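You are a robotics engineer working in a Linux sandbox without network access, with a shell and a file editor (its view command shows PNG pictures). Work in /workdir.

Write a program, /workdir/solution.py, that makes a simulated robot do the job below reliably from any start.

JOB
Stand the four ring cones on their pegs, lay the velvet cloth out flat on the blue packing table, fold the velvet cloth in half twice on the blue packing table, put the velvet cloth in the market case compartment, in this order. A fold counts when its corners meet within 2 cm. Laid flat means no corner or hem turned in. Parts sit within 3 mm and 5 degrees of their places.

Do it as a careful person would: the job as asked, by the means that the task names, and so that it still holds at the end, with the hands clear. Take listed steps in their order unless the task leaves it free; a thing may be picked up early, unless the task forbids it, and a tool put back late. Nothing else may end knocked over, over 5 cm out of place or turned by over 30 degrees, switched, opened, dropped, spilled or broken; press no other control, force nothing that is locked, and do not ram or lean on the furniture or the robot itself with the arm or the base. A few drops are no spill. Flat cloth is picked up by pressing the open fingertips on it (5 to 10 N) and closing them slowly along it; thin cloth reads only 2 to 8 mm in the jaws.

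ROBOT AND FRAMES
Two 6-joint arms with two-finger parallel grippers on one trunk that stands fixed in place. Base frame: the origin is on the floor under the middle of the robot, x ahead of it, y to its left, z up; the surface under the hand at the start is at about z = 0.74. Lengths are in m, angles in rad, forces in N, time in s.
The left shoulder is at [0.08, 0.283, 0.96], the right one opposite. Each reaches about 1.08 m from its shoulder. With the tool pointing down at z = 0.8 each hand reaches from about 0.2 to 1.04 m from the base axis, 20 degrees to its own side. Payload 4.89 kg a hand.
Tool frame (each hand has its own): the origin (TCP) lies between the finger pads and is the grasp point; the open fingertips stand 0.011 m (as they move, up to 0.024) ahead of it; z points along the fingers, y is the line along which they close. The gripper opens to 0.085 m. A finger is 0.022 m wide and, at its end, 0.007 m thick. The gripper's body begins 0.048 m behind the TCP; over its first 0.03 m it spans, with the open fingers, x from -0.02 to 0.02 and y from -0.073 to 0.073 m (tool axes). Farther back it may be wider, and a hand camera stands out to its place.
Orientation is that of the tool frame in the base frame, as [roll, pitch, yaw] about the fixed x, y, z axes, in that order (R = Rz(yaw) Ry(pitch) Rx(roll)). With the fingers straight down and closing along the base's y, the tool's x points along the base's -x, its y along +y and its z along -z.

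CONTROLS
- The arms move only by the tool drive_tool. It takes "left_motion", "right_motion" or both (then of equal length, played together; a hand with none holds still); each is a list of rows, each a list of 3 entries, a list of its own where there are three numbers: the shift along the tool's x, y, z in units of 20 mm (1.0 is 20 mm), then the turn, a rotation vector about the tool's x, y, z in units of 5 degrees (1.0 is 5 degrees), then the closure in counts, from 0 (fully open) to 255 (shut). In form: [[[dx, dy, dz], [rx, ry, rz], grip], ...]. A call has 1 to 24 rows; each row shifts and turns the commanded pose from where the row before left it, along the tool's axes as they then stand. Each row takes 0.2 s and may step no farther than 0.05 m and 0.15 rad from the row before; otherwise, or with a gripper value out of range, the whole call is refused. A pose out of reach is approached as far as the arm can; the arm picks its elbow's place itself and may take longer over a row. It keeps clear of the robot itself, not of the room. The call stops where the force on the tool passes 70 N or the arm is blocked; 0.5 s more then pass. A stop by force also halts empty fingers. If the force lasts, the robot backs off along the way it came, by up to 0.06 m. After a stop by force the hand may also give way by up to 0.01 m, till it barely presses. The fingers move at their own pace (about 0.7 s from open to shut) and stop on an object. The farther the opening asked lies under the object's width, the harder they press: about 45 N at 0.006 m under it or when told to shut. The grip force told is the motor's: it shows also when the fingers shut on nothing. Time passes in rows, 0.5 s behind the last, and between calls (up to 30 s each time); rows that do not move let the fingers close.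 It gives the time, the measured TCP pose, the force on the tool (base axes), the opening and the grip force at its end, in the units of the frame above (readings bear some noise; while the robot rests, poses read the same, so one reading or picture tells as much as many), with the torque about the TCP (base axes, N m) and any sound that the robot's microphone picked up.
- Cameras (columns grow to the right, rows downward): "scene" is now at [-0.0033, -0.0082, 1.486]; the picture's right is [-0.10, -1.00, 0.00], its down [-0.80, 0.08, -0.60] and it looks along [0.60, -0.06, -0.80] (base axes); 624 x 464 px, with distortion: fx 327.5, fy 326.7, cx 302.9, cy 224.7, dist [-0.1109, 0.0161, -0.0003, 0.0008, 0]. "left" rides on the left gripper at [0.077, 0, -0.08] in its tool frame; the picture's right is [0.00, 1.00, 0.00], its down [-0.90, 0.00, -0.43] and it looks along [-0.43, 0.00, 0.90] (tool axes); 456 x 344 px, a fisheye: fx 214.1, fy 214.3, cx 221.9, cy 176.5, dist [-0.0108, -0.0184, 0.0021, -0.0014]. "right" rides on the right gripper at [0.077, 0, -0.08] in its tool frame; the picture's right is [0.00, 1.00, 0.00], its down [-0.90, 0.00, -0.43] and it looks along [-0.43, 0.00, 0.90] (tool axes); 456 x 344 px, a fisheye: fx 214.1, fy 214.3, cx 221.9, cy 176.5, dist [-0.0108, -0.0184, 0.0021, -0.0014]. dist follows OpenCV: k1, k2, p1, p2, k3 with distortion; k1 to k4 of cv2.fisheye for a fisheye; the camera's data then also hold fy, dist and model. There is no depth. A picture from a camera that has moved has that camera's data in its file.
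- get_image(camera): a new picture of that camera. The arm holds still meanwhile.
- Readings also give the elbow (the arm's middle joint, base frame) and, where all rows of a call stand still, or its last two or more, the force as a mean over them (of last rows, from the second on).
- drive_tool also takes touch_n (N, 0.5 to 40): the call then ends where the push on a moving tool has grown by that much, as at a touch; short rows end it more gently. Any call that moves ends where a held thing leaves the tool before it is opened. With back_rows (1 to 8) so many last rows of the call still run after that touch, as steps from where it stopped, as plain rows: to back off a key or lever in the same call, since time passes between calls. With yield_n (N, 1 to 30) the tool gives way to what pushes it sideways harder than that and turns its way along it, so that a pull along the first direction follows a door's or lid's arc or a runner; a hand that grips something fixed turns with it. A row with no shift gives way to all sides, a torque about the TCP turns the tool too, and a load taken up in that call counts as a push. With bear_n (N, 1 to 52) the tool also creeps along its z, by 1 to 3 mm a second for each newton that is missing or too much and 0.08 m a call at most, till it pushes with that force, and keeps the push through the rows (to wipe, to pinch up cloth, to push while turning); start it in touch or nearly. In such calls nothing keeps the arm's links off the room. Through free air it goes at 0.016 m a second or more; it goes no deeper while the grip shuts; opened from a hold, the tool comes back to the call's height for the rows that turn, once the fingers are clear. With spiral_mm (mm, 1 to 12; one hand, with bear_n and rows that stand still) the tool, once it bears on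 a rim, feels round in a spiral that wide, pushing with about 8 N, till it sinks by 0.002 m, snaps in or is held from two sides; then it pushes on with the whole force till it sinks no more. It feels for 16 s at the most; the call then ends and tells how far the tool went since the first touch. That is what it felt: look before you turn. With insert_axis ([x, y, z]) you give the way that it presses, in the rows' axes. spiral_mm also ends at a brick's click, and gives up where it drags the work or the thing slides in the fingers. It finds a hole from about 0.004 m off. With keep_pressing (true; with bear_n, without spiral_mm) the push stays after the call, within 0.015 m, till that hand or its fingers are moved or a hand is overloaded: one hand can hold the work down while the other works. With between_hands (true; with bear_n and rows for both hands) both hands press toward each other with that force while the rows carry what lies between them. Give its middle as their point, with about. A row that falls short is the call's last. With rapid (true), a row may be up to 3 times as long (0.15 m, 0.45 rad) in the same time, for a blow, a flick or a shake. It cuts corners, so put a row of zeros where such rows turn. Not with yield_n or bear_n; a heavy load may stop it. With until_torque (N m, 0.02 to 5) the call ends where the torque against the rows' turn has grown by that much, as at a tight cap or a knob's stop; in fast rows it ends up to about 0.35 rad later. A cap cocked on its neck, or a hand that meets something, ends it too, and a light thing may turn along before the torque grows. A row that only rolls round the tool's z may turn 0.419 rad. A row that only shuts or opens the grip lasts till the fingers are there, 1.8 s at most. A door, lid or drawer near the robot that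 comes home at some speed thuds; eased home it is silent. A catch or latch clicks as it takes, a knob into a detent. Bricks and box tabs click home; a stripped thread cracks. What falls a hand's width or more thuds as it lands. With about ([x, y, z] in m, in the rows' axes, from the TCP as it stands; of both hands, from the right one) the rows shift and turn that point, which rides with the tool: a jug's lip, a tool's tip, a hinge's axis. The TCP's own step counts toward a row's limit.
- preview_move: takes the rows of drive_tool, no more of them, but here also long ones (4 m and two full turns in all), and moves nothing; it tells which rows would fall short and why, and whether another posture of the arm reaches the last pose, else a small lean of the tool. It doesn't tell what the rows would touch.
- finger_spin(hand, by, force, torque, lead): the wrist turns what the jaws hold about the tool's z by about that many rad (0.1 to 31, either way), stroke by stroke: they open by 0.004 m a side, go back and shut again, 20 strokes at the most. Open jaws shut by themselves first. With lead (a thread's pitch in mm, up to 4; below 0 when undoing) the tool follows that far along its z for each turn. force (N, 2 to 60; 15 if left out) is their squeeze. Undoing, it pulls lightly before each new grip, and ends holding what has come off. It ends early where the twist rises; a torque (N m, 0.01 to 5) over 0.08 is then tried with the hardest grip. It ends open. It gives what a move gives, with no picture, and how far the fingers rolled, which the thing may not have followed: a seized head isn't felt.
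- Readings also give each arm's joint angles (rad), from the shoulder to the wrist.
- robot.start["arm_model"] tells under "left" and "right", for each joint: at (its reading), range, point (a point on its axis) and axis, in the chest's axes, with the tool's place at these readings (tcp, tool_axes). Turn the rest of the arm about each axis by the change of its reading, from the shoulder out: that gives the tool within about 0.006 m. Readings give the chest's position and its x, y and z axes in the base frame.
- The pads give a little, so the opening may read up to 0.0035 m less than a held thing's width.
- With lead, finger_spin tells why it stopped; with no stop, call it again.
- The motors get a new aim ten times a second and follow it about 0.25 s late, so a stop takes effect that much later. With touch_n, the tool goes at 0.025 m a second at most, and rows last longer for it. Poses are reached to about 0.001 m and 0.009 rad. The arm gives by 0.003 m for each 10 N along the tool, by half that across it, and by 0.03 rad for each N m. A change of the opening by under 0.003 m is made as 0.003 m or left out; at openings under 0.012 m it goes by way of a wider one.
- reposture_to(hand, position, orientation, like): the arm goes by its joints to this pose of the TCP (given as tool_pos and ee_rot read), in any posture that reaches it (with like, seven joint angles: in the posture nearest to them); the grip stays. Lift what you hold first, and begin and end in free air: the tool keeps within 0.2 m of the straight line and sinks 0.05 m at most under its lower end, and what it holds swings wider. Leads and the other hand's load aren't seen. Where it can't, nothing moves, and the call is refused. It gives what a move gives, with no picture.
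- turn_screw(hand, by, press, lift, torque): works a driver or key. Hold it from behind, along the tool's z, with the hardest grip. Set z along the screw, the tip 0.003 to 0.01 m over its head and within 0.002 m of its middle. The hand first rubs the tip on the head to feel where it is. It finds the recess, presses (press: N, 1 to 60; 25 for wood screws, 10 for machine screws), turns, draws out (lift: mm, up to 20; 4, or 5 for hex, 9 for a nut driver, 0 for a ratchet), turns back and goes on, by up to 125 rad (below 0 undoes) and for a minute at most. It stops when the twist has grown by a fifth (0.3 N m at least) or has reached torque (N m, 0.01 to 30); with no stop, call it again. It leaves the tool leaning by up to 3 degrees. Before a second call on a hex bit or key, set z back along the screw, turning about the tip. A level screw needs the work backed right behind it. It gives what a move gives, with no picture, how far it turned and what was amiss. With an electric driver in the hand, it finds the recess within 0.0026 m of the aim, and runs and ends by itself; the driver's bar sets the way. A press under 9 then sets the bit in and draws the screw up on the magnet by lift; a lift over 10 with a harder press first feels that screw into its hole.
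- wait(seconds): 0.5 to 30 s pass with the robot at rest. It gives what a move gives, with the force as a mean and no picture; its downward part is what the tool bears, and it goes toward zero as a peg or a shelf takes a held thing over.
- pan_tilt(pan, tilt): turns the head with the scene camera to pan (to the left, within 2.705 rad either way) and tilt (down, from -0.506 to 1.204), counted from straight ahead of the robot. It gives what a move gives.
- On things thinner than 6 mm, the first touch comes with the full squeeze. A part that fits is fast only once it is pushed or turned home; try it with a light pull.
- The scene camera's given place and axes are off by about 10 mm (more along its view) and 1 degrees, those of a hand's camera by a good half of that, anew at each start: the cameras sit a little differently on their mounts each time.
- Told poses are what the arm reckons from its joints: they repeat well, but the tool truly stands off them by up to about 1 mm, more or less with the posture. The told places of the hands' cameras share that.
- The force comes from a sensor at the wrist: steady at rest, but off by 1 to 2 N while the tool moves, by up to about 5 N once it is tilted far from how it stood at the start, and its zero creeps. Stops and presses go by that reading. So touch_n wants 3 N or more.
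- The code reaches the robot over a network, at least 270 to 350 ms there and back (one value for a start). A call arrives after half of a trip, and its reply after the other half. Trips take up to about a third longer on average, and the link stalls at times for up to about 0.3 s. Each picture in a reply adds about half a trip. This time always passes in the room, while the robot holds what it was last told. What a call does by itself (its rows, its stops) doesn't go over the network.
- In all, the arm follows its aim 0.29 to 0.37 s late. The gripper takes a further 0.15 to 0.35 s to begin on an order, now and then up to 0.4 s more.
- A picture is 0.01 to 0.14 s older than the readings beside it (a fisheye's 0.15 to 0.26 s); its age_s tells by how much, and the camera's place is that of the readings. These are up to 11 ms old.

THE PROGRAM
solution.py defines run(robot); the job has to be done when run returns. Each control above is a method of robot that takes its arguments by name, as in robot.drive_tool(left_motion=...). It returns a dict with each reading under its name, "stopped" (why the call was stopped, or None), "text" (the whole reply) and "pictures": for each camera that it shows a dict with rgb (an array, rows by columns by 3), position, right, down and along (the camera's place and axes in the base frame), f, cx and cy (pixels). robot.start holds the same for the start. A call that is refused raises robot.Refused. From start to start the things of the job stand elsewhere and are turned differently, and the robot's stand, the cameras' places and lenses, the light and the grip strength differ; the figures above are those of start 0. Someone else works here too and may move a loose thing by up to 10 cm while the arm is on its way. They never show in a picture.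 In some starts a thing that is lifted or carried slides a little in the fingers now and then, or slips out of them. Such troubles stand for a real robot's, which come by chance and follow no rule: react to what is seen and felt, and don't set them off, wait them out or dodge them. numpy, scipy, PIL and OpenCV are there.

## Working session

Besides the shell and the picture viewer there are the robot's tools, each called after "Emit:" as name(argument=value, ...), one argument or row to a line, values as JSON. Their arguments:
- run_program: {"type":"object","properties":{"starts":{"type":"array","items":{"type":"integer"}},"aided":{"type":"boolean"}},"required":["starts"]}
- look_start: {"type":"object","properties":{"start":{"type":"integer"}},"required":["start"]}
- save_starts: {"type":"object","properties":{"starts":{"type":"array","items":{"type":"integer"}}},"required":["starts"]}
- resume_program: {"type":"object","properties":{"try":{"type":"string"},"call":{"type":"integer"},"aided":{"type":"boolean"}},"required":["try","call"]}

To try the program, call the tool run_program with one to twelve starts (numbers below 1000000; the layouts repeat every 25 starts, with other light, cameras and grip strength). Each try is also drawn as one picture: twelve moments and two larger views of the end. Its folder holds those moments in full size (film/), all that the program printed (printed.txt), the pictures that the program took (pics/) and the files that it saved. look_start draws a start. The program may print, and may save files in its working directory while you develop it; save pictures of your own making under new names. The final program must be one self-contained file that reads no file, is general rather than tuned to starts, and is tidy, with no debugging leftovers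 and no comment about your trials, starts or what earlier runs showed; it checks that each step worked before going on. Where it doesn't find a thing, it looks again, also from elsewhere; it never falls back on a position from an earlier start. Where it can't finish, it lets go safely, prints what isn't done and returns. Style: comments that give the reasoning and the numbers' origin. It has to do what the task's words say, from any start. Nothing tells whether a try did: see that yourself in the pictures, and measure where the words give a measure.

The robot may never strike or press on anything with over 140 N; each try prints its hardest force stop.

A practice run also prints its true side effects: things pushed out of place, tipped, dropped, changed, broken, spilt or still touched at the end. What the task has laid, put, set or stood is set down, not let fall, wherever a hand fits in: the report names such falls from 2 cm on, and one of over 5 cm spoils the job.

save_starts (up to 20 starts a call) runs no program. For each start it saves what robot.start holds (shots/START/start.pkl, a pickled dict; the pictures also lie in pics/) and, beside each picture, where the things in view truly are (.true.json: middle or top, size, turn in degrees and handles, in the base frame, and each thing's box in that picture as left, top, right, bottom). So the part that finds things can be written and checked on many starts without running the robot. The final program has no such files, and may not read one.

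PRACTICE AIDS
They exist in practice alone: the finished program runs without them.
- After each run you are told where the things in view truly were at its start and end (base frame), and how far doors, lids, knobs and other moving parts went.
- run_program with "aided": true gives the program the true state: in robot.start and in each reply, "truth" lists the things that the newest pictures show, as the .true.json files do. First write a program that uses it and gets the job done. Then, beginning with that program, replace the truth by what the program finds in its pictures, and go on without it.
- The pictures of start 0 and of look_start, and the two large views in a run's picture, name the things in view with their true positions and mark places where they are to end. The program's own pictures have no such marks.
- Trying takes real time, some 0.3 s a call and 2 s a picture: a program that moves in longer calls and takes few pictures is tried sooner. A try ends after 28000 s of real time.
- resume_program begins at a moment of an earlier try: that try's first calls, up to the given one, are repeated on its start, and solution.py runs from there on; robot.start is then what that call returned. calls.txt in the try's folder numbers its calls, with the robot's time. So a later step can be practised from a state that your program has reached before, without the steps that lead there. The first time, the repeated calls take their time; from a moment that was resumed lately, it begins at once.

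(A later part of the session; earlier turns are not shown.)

```bash
cd /workdir; ls; ls src dev; wc -l src/*.py dev/*.py
```

```text
__pycache__
dev
pics
runs
shots
solution.py
src
start0
view
dev:
base.py
build.sh
col.py
e1.py
e10.py
e11.py
e12.py
e13.py
e2.py
e3.py
e4.py
e5.py
e6.py
e7.py
e8.py
e9.py
harness.py
lay.py
mont.py
oshow.py
plan.py
show.py
t1.py
t2.py
vs.py

src:
a_core.py
b_see.py
c_job.py
z_run.py
  229 src/a_core.py
  393 src/b_see.py
  256 src/c_job.py
    6 src/z_run.py
  277 dev/base.py
   24 dev/col.py
   22 dev/e1.py
   22 dev/e10.py
   21 dev/e11.py
   12 dev/e12.py
   11 dev/e13.py
   15 dev/e2.py
   16 dev/e3.py
   23 dev/e4.py
   20 dev/e5.py
   16 dev/e6.py
   14 dev/e7.py
   31 dev/e8.py
   35 dev/e9.py
   48 dev/harness.py
   18 dev/lay.py
   10 dev/mont.py
   15 dev/oshow.py
   21 dev/plan.py
   14 dev/show.py
   26 dev/t1.py
    6 dev/t2.py
    2 dev/vs.py
 1603 total
```

```bash
cd /workdir; cat src/a_core.py; cat dev/harness.py dev/build.sh
```

```text
"""Ring cones onto their pegs; velvet cloth laid flat, folded twice and put into the case.

The left hand's camera does all the looking. It is first calibrated on the case, whose size is
known, and every place used afterwards is measured in its pictures. Lengths are in m, angles in
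rad, forces in N.
"""
from collections import namedtuple

import cv2
import numpy as np
from scipy.ndimage import gaussian_filter1d, map_coordinates
from scipy.optimize import least_squares, minimize
from scipy.spatial.transform import Rotation

# ---------------------------------------------------------------- the robot (from its data sheet)
HANDS = ("left", "right")
ARM_BASE = {"left": np.array([0.06, 0.42, 0.96]), "right": np.array([0.06, -0.42, 0.96])}
SIDE_OFFSET, WRIST_OFFSET, TOOL_LENGTH = 0.134, 0.100, 0.242   # link lengths in arm_model
MAX_STRETCH = 0.806          # upper arm and forearm are 0.817 long; the elbow may not straighten
MAX_ROLL = np.radians(165)   # the last joint ends at 175 degrees
OPEN, SHUT = 0.085, 0.0
TIP_OPEN, TIP_SHUT = 0.011, 0.024      # fingertips ahead of the TCP
FINGER_HALF_WIDTH = 0.011
CAMERA_AT = np.array([0.077, 0.0, -0.08])
CAMERA_PITCH = 0.445         # the hand camera looks this far off the fingers' direction

# ---------------------------------------------------------------- the things (measured sizes)
TOP = 0.74                   # table top
RIM = 0.010                  # white edging round its blue field
CASE_LENGTH, CASE_WIDTH, CASE_HEIGHT, WALL = 0.28, 0.22, 0.032, 0.006
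DIVIDER_X, COMPARTMENT_X = 0.059, -0.039     # from the case's middle, toward the pegs
PEG_X, PEG_PITCH, PEG_HEIGHT = 0.098, 0.052, 0.016
BOARD_LENGTH, BOARD_WIDTH, BOARD_HEIGHT = 0.25, 0.056, 0.006
CONE_RADIUS, CONE_HEIGHT = 0.015, 0.080
CONE_PROFILE = np.array([[0.000, 0.0145], [0.032, 0.0150], [0.034, 0.0120], [0.046, 0.0110],
                         [0.048, 0.0085], [0.080, 0.0045]])   # height, radius
CLOTH_SIDE = 0.295

UP = np.array([0.0, 0.0, 1.0])
Pose = namedtuple("Pose", "p R width", defaults=[None])   # width None: the jaws stay as they are


class Mishap(Exception):
    """A move went wrong in a way that a new look and a new attempt can mend."""


class Unfinished(Exception):
    """The job can't be carried further."""


def unit(v):
    return np.asarray(v, float) / np.linalg.norm(v)


def level(heading):
    return np.array([np.cos(heading), np.sin(heading), 0.0])


def heading_of(v):
    return np.arctan2(v[1], v[0])


def wrap(angle):
    return (angle + np.pi) % (2 * np.pi) - np.pi


def at_height(p, z):
    return np.array([p[0], p[1], z])


def turn(rotation_vector):
    return Rotation.from_rotvec(rotation_vector).as_matrix()


def down(yaw, lean=0.0, toward=None):
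    """Fingers down, closing across the heading `yaw`, with the camera behind them on that heading.
    The fingertips swing out by `lean` toward the heading `toward` (left out: toward `yaw`)."""
    swing = np.cross(level(yaw if toward is None else toward), UP) * lean
    return turn(swing) @ turn(UP * yaw) @ np.diag([-1.0, 1.0, -1.0])


def azimuth(hand, pose):
    """Heading of the arm's plane, which passes beside the wrist by the side offset."""
    wrist = pose.p - TOOL_LENGTH * pose.R[:, 2] - ARM_BASE[hand]
    skew = np.arcsin(min(1.0, SIDE_OFFSET / np.hypot(wrist[0], wrist[1])))
    return heading_of(wrist) + (skew if hand == "left" else -skew)


def reaches(hand, pose):
    """Whether the elbow and the last joint allow this pose."""
    z = pose.R[:, 2]
    normal = np.cross(UP, level(azimuth(hand, pose)))
    link = unit(np.cross(z, normal))
    inward = -normal if hand == "left" else normal
    span = pose.p - TOOL_LENGTH * z - WRIST_OFFSET * link - SIDE_OFFSET * inward - ARM_BASE[hand]
    return np.linalg.norm(span) < MAX_STRETCH and -link @ pose.R[:, 0] > np.cos(MAX_ROLL)


def leaning(hand, p, yaw, width=None):
    """The pose at p that is as upright as the arm's reach allows."""
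    outward = heading_of(p - ARM_BASE[hand])
    for lean in np.arange(0.0, 1.0, 0.02):
        pose = Pose(p, down(yaw, lean, outward), width)
        if reaches(hand, pose):
            return pose
    raise Mishap("a place is out of reach")


def attitude(hand, pose):
    """Tilt (a level rotation vector) and yaw of a pose. The yaw is counted round the arm's own
    plane, so that blending two attitudes never turns the wrist through its end stop."""
    z = pose.R[:, 2]
    axis = np.cross(-UP, z)
    tilt = axis / max(np.linalg.norm(axis), 1e-9) * np.arctan2(np.linalg.norm(axis), -z[2])
    yaw = heading_of(-(turn(-tilt) @ pose.R)[:, 0])
    plane = azimuth(hand, pose)
    return np.array([tilt[0], tilt[1], plane + wrap(yaw - plane)])


def raised(pose, by, width=None):
    return Pose(pose.p + UP * by, pose.R, width)


def tip_length(width):
    """The fingertips swing on an arc: most of their advance comes early in the closing."""
    return TIP_SHUT - (TIP_SHUT - TIP_OPEN) * (width / OPEN) ** 3


def hand_boxes(width):
    """The hand as boxes (middle, half sizes) in the tool frame, fingers first."""
    tip, boxes = tip_length(width), []
    for side in (1, -1):
        boxes.append(([0, side * (width / 2 + 0.005), tip - 0.02], [FINGER_HALF_WIDTH, 0.005, 0.02]))
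    for side in (1, -1):
        boxes.append(([0, side * (width / 2 + 0.014), tip - 0.05], [0.017, 0.014, 0.014]))
    boxes += [([0, 0, -0.075], [0.02, 0.052 + width / 4, 0.027]),      # knuckles
              ([-0.012, 0, -0.15], [0.052, 0.04, 0.06]),               # body with its plug
              ([0, 0, -0.25], [0.055, 0.055, 0.06]),                   # wrist
              (CAMERA_AT + [0.007, 0, -0.014], [0.021, 0.021, 0.021])]
    return np.array(boxes)


BOX_CORNERS = np.array([[x, y, z] for x in (-1, 1) for y in (-1, 1) for z in (-1, 1)])


def clearance(pose, obstacles):
    """Least gap between the hand and balls (x, y, z, radius), or, fingers apart, the table."""
    boxes = hand_boxes(pose.width)
    local = (obstacles[:, :3] - pose.p) @ pose.R
    outside = np.maximum(np.abs(local[None] - boxes[:, None, 0]) - boxes[:, None, 1], 0.0)
    corners = boxes[2:, None, 0] + boxes[2:, None, 1] * BOX_CORNERS
    lowest = pose.p[2] + (corners @ pose.R[2]).min()
    return min((np.linalg.norm(outside, axis=2) - obstacles[:, 3]).min(), lowest - TOP)


class Arms:
    """Turns poses in the base frame into the rows of drive_tool and keeps the last readings."""
    MAX_ROWS, MAX_TURN = 24, 0.14

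    def __init__(self, robot):
        self.robot, self.now = robot, robot.start
        self.width = {hand: min(OPEN, self.opening(hand)) for hand in HANDS}

    def pose(self, hand):
        R = Rotation.from_euler("xyz", self.now[hand + "_ee_rot"]).as_matrix()
        return Pose(np.array(self.now[hand + "_tool_pos"]), R)

    def opening(self, hand):
        return self.now[hand + "_opening"]

    def force(self, hand):
        return np.array(self.now[hand + "_ft_force"])

    def move(self, ways, step=0.045, rows=1, **options):
        """Lead each hand through its list of poses; two hands pass theirs at the same time.
        Each leg takes at least `rows` rows. Returns why a call stopped, if it ended by feel."""
        state = {hand: self.pose(hand)._replace(width=self.width[hand]) for hand in ways}
        plan = {hand: [] for hand in ways}
        for goals in zip(*ways.values()):
            legs = {}
            for hand, goal in zip(ways, goals):
                if goal.width is None:
                    goal = goal._replace(width=state[hand].width)
                legs[hand] = (state[hand], goal, attitude(hand, state[hand]), attitude(hand, goal))
                state[hand] = goal
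            count = max(max(np.linalg.norm(b.p - a.p) / step, np.linalg.norm(tb - ta) / self.MAX_TURN)
                        for a, b, ta, tb in legs.values())
            count = max(rows, int(np.ceil(count)))
            for hand, (a, b, ta, tb) in legs.items():
                R = a.R
                for share in np.arange(1, count + 1) / count:
                    t = ta + (tb - ta) * share
                    after = turn([t[0], t[1], 0.0]) @ down(t[2])
                    plan[hand].append((R.T @ (b.p - a.p) / count, Rotation.from_matrix(R.T @ after).as_rotvec(),
                                       a.width + (b.width - a.width) * share))
                    R = after
        return self.play(plan, **options)

    def hold(self, hands, width=None, rows=1, **options):
        """Rows that stand still while the jaws go to `width` at an even pace."""
        plan = {}
        for hand in hands:
            start = self.width[hand]
            widths = np.linspace(start, start if width is None else width, rows + 1)[1:]
            plan[hand] = [(np.zeros(3), np.zeros(3), w) for w in widths]
        return self.play(plan, **options)

    def play(self, plan, **options):
        by_feel = "touch_n" in options or "spiral_mm" in options
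        for first in range(0, len(next(iter(plan.values()))), self.MAX_ROWS):
            motions = {}
            for hand, rows in plan.items():
                rows = rows[first:first + self.MAX_ROWS]
                motions[hand + "_motion"] = [[(shift / 0.02).tolist(), (np.degrees(spin) / 5).tolist(),
                                              float(np.clip(255 * (1 - width / OPEN), 0, 255))]
                                             for shift, spin, width in rows]
                self.width[hand] = rows[-1][2]
            self.now = self.robot.drive_tool(**motions, **options)
            stopped = self.now["stopped"]
            if stopped and by_feel and "left the tool" not in stopped and "its limit" not in stopped:
                return stopped
            if stopped:
                raise Mishap(stopped)
            if "out of reach" in self.now["text"]:      # a row that falls short ends its call
                raise Mishap("a pose was out of reach")
        return None

    def lift(self, hands, by, **options):
        return self.move({hand: [raised(self.pose(hand), by)] for hand in hands}, **options)

# ---- dev harness
import pickle, time, builtins
np.set_printoptions(precision=4, suppress=True, linewidth=200)
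class Spy:
    def __init__(s, robot): s.r=robot; s.start=robot.start; s.last=robot.start; s.Refused=robot.Refused; s.n=0; s.calls=0; s.T={}; s.note(robot.start)
    def note(s, r):
        T={}
        for t in r.get('truth') or []: T.setdefault(t['name'],[]).append(t)
        s.T.update(T)
    def get_image(s, **kw):
        r=s.r.get_image(**kw); s.calls+=1; s.note(r)
        pickle.dump((r['pictures'][kw['camera']],{k:v for k,v in r.items() if k!='pictures'},{k:v for k,v in s.last.items() if k!='pictures'},BENCH[0].mount if BENCH else None),open('p%02d.pkl'%s.n,'wb')); s.n+=1
        return r
    def drive_tool(s, **kw):
        s.last=r=s.r.drive_tool(**kw); s.calls+=1; s.note(r)
        extra=[l for l in r['text'].split('\n') if not l.startswith(('t:','left_','right_','chest','head','left joints','right joints'))]
        log('call',s.calls,'t',r['t'],{k:v for k,v in kw.items() if 'motion' not in k},*[(r[h+'_tool_pos'],r[h+'_opening'],r[h+'_finger_force'],r[h+'_ft_force']) for h in HANDS if h+'_motion' in kw],' | '.join(extra)[:300])
        return r
    def __getattr__(s,k): return getattr(s.r,k)
BENCH=[]; SPY=[]; LOG=open('log.txt','w')
def log(*a): builtins.print(*a,file=LOG,flush=True)
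def print(*a): log('##',*a); builtins.print(*[str(x)[:110] for x in a])
def wrap_after(cls,name,fn):
    old=getattr(cls,name)
    def new(self,*a,**k):
        r=old(self,*a,**k)
        try: fn(self,r,*a)
        except Exception as e: log('hook',name,repr(e))
        return r
    setattr(cls,name,new)
wrap_after(Bench,'__init__',lambda s,r,*a:BENCH.append(s))
def _case(b,r,*a):
    t=SPY[0].T.get('market case'); log('## case',b.case.values(),'table',b.table.values(),'mount',b.mount,'pic',SPY[0].n)
    if t: log('## case err',(b.case.origin[:2]-t[0]['centre'][:2])*1000,round(np.degrees(wrap(b.case.heading-np.pi))-t[0]['yaw'],1))
wrap_after(Bench,'calibrate',_case); wrap_after(Bench,'find_case_again',_case)
def _cerr(c):
    t=SPY[0].T.get('ring cone')
    if not t: return np.round(c.foot,3).tolist(),np.round(c.axis,2).tolist()
    m=c.foot+0.04*c.axis; q=min(t,key=lambda x:np.linalg.norm(m-x['centre'])); return np.round((m-q['centre'])*1000,1).tolist(),round(np.degrees(np.arccos(c.axis[2]))),q['tilt']
wrap_after(ConeWork,'survey',lambda s,r:log('## survey',len(r[0]),[_cerr(c) for c in r[2]],'pic',SPY[0].n))
wrap_after(ConeWork,'take',lambda s,r,g,*a:log('## take err',_cerr(Cone(g.p-UP*0.036,UP))))
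wrap_after(ConeWork,'seat',lambda s,r,g:log('## seat err',(s.arms.pose('left').p-g.p)*1000))
_run=run
def run(robot):
    SPY.append(Spy(robot)); t0=time.time()
    try: (globals().get('dev_run') or _run)(SPY[0])
    finally: log('## real',round(time.time()-t0))
#!/bin/bash
# build.sh [extra files]: dev build with harness; build.sh final: clean build
cd /workdir
if [ "$1" = final ]; then cat src/*.py > solution.py; else cat src/*.py dev/harness.py "$@" > solution.py; fi
python3 -m py_compile solution.py && echo built
```

```bash
cd /workdir; cat src/b_see.py
```

```text
# ---------------------------------------------------------------- seeing
class View:
    """One picture of the left hand's fisheye, with the camera's place and the colours in it.

    Colours are taken relative to the table's blue in the same picture, which cancels exposure and
    colour cast. `red` and `blue` are then log(R/G) and log(B/G); they read 0 and 0 on the table,
    0.17 and -0.13 on the board, 0.22 and -0.25 on a cone, 0.49 and -0.52 on the case, and
    0.4 to 1 and -0.1 to 0.3 on the velvet."""

    def __init__(self, picture, hand, mount):
        self.picture, self.hand = picture, hand
        self.place(mount)
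        rgb = picture["rgb"].astype(np.float32)
        logs = np.log(cv2.GaussianBlur(rgb, (0, 0), 0.8) + 2)
        lit = cv2.GaussianBlur(rgb, (0, 0), 1.5).mean(2) > 30
        blueness = cv2.GaussianBlur(logs[..., 2] - logs[..., 0], (0, 0), 1.5)
        table = np.median(logs[lit & (blueness > np.percentile(blueness[lit], 92) - 0.15)], axis=0)
        logs -= table
        self.red, self.blue = logs[..., 0] - logs[..., 1], logs[..., 2] - logs[..., 1]
        self.bright = logs[..., 1]
        self.rgb = rgb / np.exp(table)
        self.open = self.unhidden(rgb)

    def place(self, mount):
        """mount: how far the camera sits off its told place (shift, rotation vector; own axes)."""
        told = np.column_stack([self.picture[axis] for axis in ("right", "down", "along")])
        self.eye = np.array(self.picture["position"]) + told @ mount[:3]
        self.axes = told @ turn(mount[3:])

    def unhidden(self, rgb):
        """The pixels inside the lens's circle that the hand itself doesn't cover."""
        count, parts = cv2.connectedComponents((cv2.GaussianBlur(rgb, (0, 0), 1.5).max(2) < 16).astype(np.uint8))
        corners = parts[[0, 0, -1, -1], [0, -1, 0, -1]]
        hidden = np.isin(parts, corners[corners > 0]).astype(np.uint8)
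        for middle, half in hand_boxes(self.hand.width)[:5]:
            outline = self.pixels(self.hand.p + (middle + half * BOX_CORNERS) @ self.hand.R.T)
            cv2.fillConvexPoly(hidden, cv2.convexHull(outline.astype(np.int32)), 1)
        return cv2.dilate(hidden, np.ones((13, 13), np.uint8)) == 0

    def pixels(self, points):
        c, k = self.picture, self.picture["dist"]
        x, y, z = np.moveaxis((points - self.eye) @ self.axes, -1, 0)
        r = np.hypot(x, y) + 1e-12
        t = np.minimum(np.arctan2(r, z), 1.5)       # the lens's polynomial folds back farther out
        scale = t * (1 + t**2 * (k[0] + t**2 * (k[1] + t**2 * (k[2] + t**2 * k[3])))) / r
        return np.stack([c["f"] * x * scale + c["cx"], c["fy"] * y * scale + c["cy"]], -1)

    def ground(self, pixels, z):
        """Where the rays of these pixels meet the level z."""
        c, k = self.picture, self.picture["dist"]
        a, b = (pixels[..., 0] - c["cx"]) / c["f"], (pixels[..., 1] - c["cy"]) / c["fy"]
        t = r = np.hypot(a, b) + 1e-12
        for _ in range(6):
            t = np.minimum(r / (1 + t**2 * (k[0] + t**2 * (k[1] + t**2 * (k[2] + t**2 * k[3])))), 1.5)
        ray = np.stack([a / r * np.sin(t), b / r * np.sin(t), np.cos(t)], -1) @ self.axes.T
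        return self.eye + ray * ((z - self.eye[2]) / np.minimum(ray[..., 2], -1e-3))[..., None]

    def read(self, field, pixels):
        return map_coordinates(field.astype(np.float32), [pixels[..., 1], pixels[..., 0]], order=1)

    def at(self, field, points):
        return self.read(field, self.pixels(points))

    def shows(self, table, margin):
        """The pixels whose rays end on the table, at least `margin` inside its blue field."""
        grid = np.stack(np.meshgrid(*map(np.arange, self.open.shape[::-1])), -1)
        return self.open & table.covers(self.ground(grid, TOP), margin)

    def is_table(self):
        paler = np.clip(self.bright, 0, 0.3) / 3        # the top's sheen washes its blue out
        return self.open & (np.abs(self.red) < 0.1 + paler) & (np.abs(self.blue) < 0.08 + paler / 2)

    def is_wood(self):
        return self.open & (self.red > 0.33) & (self.blue < -0.33)

    def is_velvet(self):
        return self.open & (self.red + self.blue > 0.22) & (self.red > 0.25)

    def snap(self, field, points, outward, reach):
        """For points near an edge: the pixels where `field` falls most steeply on the way outward,
        and that way's direction in the picture."""
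        start = self.pixels(points)
        along = self.pixels(points + np.cross(UP, outward) * 1e-3) - start
        normal = along[:, ::-1] * [1, -1] / np.linalg.norm(along, axis=1)[:, None]
        normal *= np.sign(np.sum(normal * (self.pixels(points + outward * 1e-3) - start), axis=1))[:, None]
        steps = np.arange(-reach - 3, reach + 3.01, 0.25)
        profile = self.read(field, start[:, None] + steps[:, None] * normal[:, None])
        slope = gaussian_filter1d(profile, 3.0, axis=1, order=1)
        offset = steps[12 + np.argmin(slope[:, 12:-12], axis=1)]
        return start + offset[:, None] * normal, normal


class Frame:
    """A level frame on the table: x along `heading`, y to its left."""

    def __init__(self, x, y, heading):
        self.origin, self.heading = np.array([x, y, 0.0]), heading
        self.x = level(heading)
        self.y = np.cross(UP, self.x)

    def point(self, x, y, z=TOP):
        x, y, z = (np.asarray(value, float)[..., None] for value in (x, y, z))
        return self.origin + x * self.x + y * self.y + z * UP

    def local(self, points):
        return (np.asarray(points)[..., :2] - self.origin[:2]) @ np.array([self.x[:2], self.y[:2]]).T

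    def values(self):
        return np.array([self.origin[0], self.origin[1], self.heading])


class Chart:
    """A square grid of points on a level plane, for looking at pictures as from straight above."""

    def __init__(self, frame, xs, ys, cell, z):
        self.frame, self.corner, self.cell, self.z = frame, np.array([xs[0], ys[0]]), cell, z
        self.points = frame.point(*np.meshgrid(np.arange(*xs, cell), np.arange(*ys, cell)), z)

    def place(self, cells):
        xy = self.corner + np.asarray(cells, float) * self.cell
        return self.frame.point(xy[..., 0], xy[..., 1], self.z)

    def largest(self, mask, trim, bridge=1):
        """Outline (in cells) of the largest patch, without what is thinner than `trim` cells."""
        mask = cv2.morphologyEx(mask.astype(np.uint8), cv2.MORPH_OPEN, np.ones((trim, trim)))
        mask = cv2.morphologyEx(mask, cv2.MORPH_CLOSE, np.ones((bridge, bridge)))
        outlines = cv2.findContours(mask, cv2.RETR_EXTERNAL, cv2.CHAIN_APPROX_NONE)[0]
        return max(outlines, key=cv2.contourArea)[:, 0] if outlines else None

    def rectangle(self, outline):
        """The frame (x along the longer side), length and width of the tightest rectangle."""
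        a, b, c, _ = self.place(cv2.boxPoints(cv2.minAreaRect(outline)))
        long, short = sorted([b - a, c - b], key=np.linalg.norm, reverse=True)
        return Frame(*(a + c)[:2] / 2, heading_of(long)), np.linalg.norm(long), np.linalg.norm(short)


class Table(Frame):
    """The origin is the blue field's corner nearest the robot. x runs along the front edge, away
    from the robot; the field lies at x > 0 and -DEPTH < y < 0, with the room's wall behind it."""
    DEPTH, LENGTH = 0.52, 1.3

    def chart(self, cell, z=TOP, margin=0.0, length=LENGTH):
        return Chart(self, (-margin, length + margin), (-self.DEPTH - margin, margin), cell, z)

    def covers(self, points, margin=0.0):
        x, y = np.moveaxis(self.local(points), -1, 0)
        return (x > margin) & (x < self.LENGTH - margin) & (y < -margin) & (y > margin - self.DEPTH)


def find_table(view):
    """A first idea of the table's frame: the corner of the blue field that is nearest the robot."""
    chart = Chart(Frame(0, 0, 0), (0.0, 1.6), (-0.9, 0.9), 0.004, TOP)
    outline = chart.largest(view.at(view.is_table(), chart.points) > 0.5, 3, 9)
    if outline is None:
        return None
    points = chart.place(outline)

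    def straightness(heading):      # the long edges gather many points in one line
        across = points @ level(heading + np.pi / 2)
        return np.sum(np.bincount(((across - across.min()) / 0.008).astype(int)).astype(float) ** 2)

    heading = max(np.radians(np.arange(-20, 110, 0.5)), key=straightness)
    frame = Frame(0, 0, heading)
    x, y = frame.local(points).T
    if abs(np.ptp(y) - Table.DEPTH) > 0.06:
        return None
    return Table(*frame.point(x.min(), y.max())[:2], heading)


def fit_edges(views, samples, field, trusted, start, mount=None):
    """Move a frame (and, if given, the camera's mount) till its edges lie on those in the pictures.
    samples(view) gives edge points and outward directions in that frame; trusted(view, inside,
    outside) tells by the colours on both sides which edges are the ones sought.
    Returns the frame's values, the mount, and the number of edge points that agree within a pixel."""
    values = np.array(start, float) if mount is None else np.r_[start, mount]
    prior = np.array([0.008] * 3 + [0.015] * 3)     # about the mounts' stated scatter

    def settle(values):
        if mount is not None:
            for view in views:
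                view.place(values[3:])
        return Frame(*values[:3])

    def misses(values):
        frame = settle(values)
        return np.concatenate([np.sum((view.pixels(frame.point(*local.T)) - found) * normal, axis=1)
                               for view, local, found, normal in edges])

    for reach in (14, 8, 4, 2):
        frame, edges = settle(values), []
        for view in views:
            local, outward = samples(view, frame)
            outward = outward[:, :1] * frame.x + outward[:, 1:] * frame.y
            found, normal = view.snap(field(view), frame.point(*local.T), outward, reach)
            good = trusted(view, found - 3 * normal, found + 3 * normal)
            edges.append((view, local[good], found[good], normal[good]))
        if sum(len(edge[1]) for edge in edges) < 12:
            return values[:3], mount, 0
        values = least_squares(lambda v: np.r_[misses(v), v[3:] / prior[:len(v) - 3] * 0.3], values,
                               loss="cauchy", f_scale=reach / 5, x_scale=0.01).x
    return values[:3], values[3:], int(np.sum(np.abs(misses(values)) < 1.0))


def warmth(view):
    """Red less blue is linear in the pixels, so a blurred edge stays in its place."""
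    return view.rgb[..., 0] - view.rgb[..., 2]


def fit_table(views, table):
    """Fit the front edge and the near end, where the blue field meets its white edging."""
    along, across = np.linspace(0.03, 0.9, 60), np.linspace(0.03, Table.DEPTH - 0.03, 40)
    local = np.array([[x, 0.0, TOP] for x in along] + [[0.0, -y, TOP] for y in across])
    outward = np.array([[0.0, 1.0]] * len(along) + [[-1.0, 0.0]] * len(across))

    def trusted(view, inside, outside):
        return (view.read(view.is_table(), inside) > 0.9) & (view.read(view.bright, outside) > 0.15)

    values, _, agree = fit_edges(views, lambda view, frame: (local, outward), lambda view: -view.rgb[..., 0],
                                 trusted, table.values())
    return Table(*values) if agree >= 40 else None


def find_case(view, table, heading=None):
    """A first idea of the case's frame, x toward the pegs; `heading` is how it was last seen."""
    chart = table.chart(0.002, TOP + CASE_HEIGHT)
    wood = view.is_wood() & view.shows(table, -RIM)        # the floor is wooden too
    outline = chart.largest(view.at(wood, chart.points) > 0.5, 3, 7)
    if outline is None:
        return None
    frame, length, width = chart.rectangle(outline)
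    if abs(length - CASE_LENGTH) > 0.03 or abs(width - CASE_WIDTH) > 0.03:
        return None

    def divider(frame):         # its top is a bright line with shade on both sides
        grid = np.meshgrid(DIVIDER_X + np.arange(-0.024, 0.024, 0.001), np.linspace(-0.08, 0.08, 30))
        profile = view.at(view.bright, frame.point(*grid, TOP + CASE_HEIGHT)).mean(0)
        return np.max(profile[8:-8] - (profile[:-16] + profile[16:]) / 2)

    both = [frame, Frame(*frame.origin[:2], wrap(frame.heading + np.pi))]
    return max(both, key=divider if heading is None else lambda f: np.cos(f.heading - heading))


def fit_case(views, case, mount=None):
    """Fit the case's outline against the blue table; returns its frame (or None) and the mount."""
    def samples(view, frame):
        half, eye = np.array([CASE_LENGTH, CASE_WIDTH]) / 2, frame.local(view.eye)
        local, outward = [], []
        for out in np.array([[1.0, 0.0], [0.0, 1.0], [-1.0, 0.0], [0.0, -1.0]]):
            # Seen from outside a wall, the outline is that wall's foot; else it is its top.
            z = TOP if eye @ out > half @ np.abs(out) else TOP + CASE_HEIGHT
            for share in np.linspace(-0.92, 0.92, 30):
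                local.append([*(out + share * out[::-1]) * half, z])
                outward.append(out)
        return np.array(local), np.array(outward)

    def trusted(view, inside, outside):
        return (view.read(view.is_wood(), inside) > 0.5) & (view.read(view.open & (view.red < 0.15), outside) > 0.5)

    values, mount, agree = fit_edges(views, samples, warmth, trusted, case.values(), mount)
    return Frame(*values) if agree >= 35 * len(views) else None, mount


def peg_places(case):
    """The feet of the four pegs, the one nearest the table's front edge first."""
    return case.point(PEG_X, PEG_PITCH * np.array([1.5, 0.5, -0.5, -1.5]), TOP + WALL)


def find_board(view, table):
    chart = table.chart(0.002, TOP + BOARD_HEIGHT, -0.02)
    grey = view.open & (np.hypot(view.red - 0.17, view.blue + 0.13) < 0.09) & (view.bright < 0.1)
    outline = chart.largest(view.at(grey, chart.points) > 0.5, 9)
    if outline is None:
        return None
    frame, length, width = chart.rectangle(outline)
    if abs(length - BOARD_LENGTH) > 0.03 or abs(width - BOARD_WIDTH) > 0.02:
        return None
    return frame if frame.x @ table.x > 0 else Frame(*frame.origin[:2], wrap(frame.heading + np.pi))


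Cone = namedtuple("Cone", "foot axis")


def cone_circles(cone):
    side = unit(np.cross(cone.axis, [1.0, 0.0, 0.0] if abs(cone.axis[2]) > 0.9 else UP))
    angles = np.linspace(0, 2 * np.pi, 20, endpoint=False)[:, None]
    ring = np.cos(angles) * side + np.sin(angles) * np.cross(cone.axis, side)
    return cone.foot + CONE_PROFILE[:, :1, None] * cone.axis + CONE_PROFILE[:, 1:, None] * ring


class ConeFinder:
    """Fits the cones' outline, in any attitude, to the ivory patches of one or more pictures."""
    ZOOM = 3        # outlines are drawn this much finer than the pixels

    def __init__(self, views, table):
        self.views, self.table, self.votes = views, table, []
        for view in views:
            # Ivory is yellower than the board and the table's sheen, and less red than the wood.
            ivory = (np.clip((-0.15 - view.blue) / 0.06, 0, 1) * np.clip((0.41 - view.red) / 0.08, 0, 1)
                     * np.clip((view.red - 0.05) / 0.1, 0, 1))
            gold = (view.blue < -0.4) & (view.red - 0.2 < -0.3 * view.blue)
            # The table's edging and the wall are ivory as well, so only the blue field votes.
            vote = ((2 * ivory - 1) * (view.shows(table, 0.008) & ~gold)).astype(np.float32)
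            self.votes.append(cv2.resize(vote, None, fx=self.ZOOM, fy=self.ZOOM, interpolation=cv2.INTER_LINEAR))

    def outline(self, view, vote, cone):
        """The part of the votes round the cone's outline, and that outline as a mask on it."""
        circles = (view.pixels(cone_circles(cone)) + 0.5) * self.ZOOM - 0.5
        low = np.clip(circles.min((0, 1)).astype(int), 0, None)
        high = np.clip(circles.max((0, 1)).astype(int) + 2, 0, None)
        patch = vote[low[1]:high[1], low[0]:high[0]]
        mask = np.zeros(patch.shape, np.uint8)
        if mask.size:
            for pair in zip(circles, circles[1:]):
                cv2.fillConvexPoly(mask, cv2.convexHull(((np.vstack(pair) - low) * 16).astype(np.int32)), 1, shift=4)
        return patch, mask > 0

    def support(self, cone):
        """Mean vote inside the outlines, and the ivory that they cover (cm2 in a picture)."""
        total = area = covered = 0.0
        for view, vote in zip(self.views, self.votes):
            patch, mask = self.outline(view, vote, cone)
            total, area = total + patch[mask].sum(), area + np.count_nonzero(patch[mask])
            covered += patch[mask].sum() * (100 * (view.eye[2] - TOP) / view.picture["f"] / self.ZOOM) ** 2
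        return total / max(area, 1), covered / len(self.views)

    def refine(self, make, start, steps):
        def cost(x):
            cone = make(start + x * steps)
            sunk = max(0.0, TOP - cone_circles(cone)[..., 2].min())
            return 500 * sunk - self.support(cone)[1]

        simplex = np.vstack([np.zeros(len(steps)), np.eye(len(steps))])
        best = minimize(cost, simplex[0], method="Nelder-Mead",
                        options=dict(initial_simplex=simplex, xatol=0.03, fatol=0.01)).x
        return make(start + best * steps)

    def upright(self, foot):
        return self.refine(lambda v: Cone(at_height(v, foot[2]), UP), foot[:2], np.full(2, 0.004))

    def free(self, cone):
        """Refit in all five freedoms, turning about the middle of the thick part."""
        def make(v):
            axis = unit(cone.axis + v[3] * side + v[4] * np.cross(cone.axis, side))
            return Cone(v[:3] - 0.02 * axis, axis)

        side = unit(cone_circles(cone)[0, 0] - cone.foot)
        return self.refine(make, np.r_[cone.foot + 0.02 * cone.axis, 0, 0], np.array([0.004] * 3 + [0.2] * 2))

    def claim(self, cone):
        for view, vote in zip(self.views, self.votes):
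            patch, mask = self.outline(view, vote, cone)
            if mask.size:
                patch[cv2.dilate(mask.astype(np.uint8), np.ones((9, 9))) > 0] = 0

    def stands_on(self, foot):
        """Board and case floor are equally high; the bare table shows as blue round the foot."""
        ring = foot + 0.023 * np.array([level(a) for a in np.linspace(0, 2 * np.pi, 24, endpoint=False)])
        blue = np.mean([view.at(view.is_table(), ring) for view in self.views])
        return TOP if blue > 0.3 else TOP + BOARD_HEIGHT

    def seated(self, peg):
        cone = self.upright(peg)
        if np.linalg.norm(cone.foot - peg) > 0.003 or self.support(cone)[0] < 0.55:
            return False
        self.claim(cone)
        return True

    def loose(self, most):
        """Up to `most` cones that aren't claimed yet, starting from the thickest ivory patches."""
        cones = []
        for view, vote in zip(self.views, self.votes):
            tried = np.ones(vote.shape, np.uint8)
            for _ in range(most + 4):
                depth = cv2.distanceTransform((vote > 0).astype(np.uint8) * tried, cv2.DIST_L2, 3)
                _, thickness, _, pixel = cv2.minMaxLoc(depth)
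                if len(cones) == most or thickness < 3 * self.ZOOM:
                    break
                cv2.circle(tried, pixel, int(1.5 * thickness), 0, -1)
                middle = view.ground(np.array(pixel) / self.ZOOM, TOP + 0.02)
                guesses = [Cone(middle - 0.018 * level(a), level(a)) for a in np.radians(np.arange(0, 360, 20))]
                standing = self.upright(at_height(middle, TOP + BOARD_HEIGHT))
                standing = self.upright(at_height(standing.foot, self.stands_on(standing.foot)))
                tipped = self.free(max(guesses, key=lambda guess: self.support(guess)[1]))
                tipped = max(self.free(tipped), self.free(standing), key=lambda fit: self.support(fit)[1])
                # With its three more freedoms the free fit always does a little better.
                cone = standing if self.support(standing)[1] > 0.88 * self.support(tipped)[1] else tipped
                mean, covered = self.support(cone)
                if mean > 0.5 and covered > 3:      # from straight above a cone covers 7 cm2
                    cones.append(cone)
                    self.claim(cone)
        return cones
```

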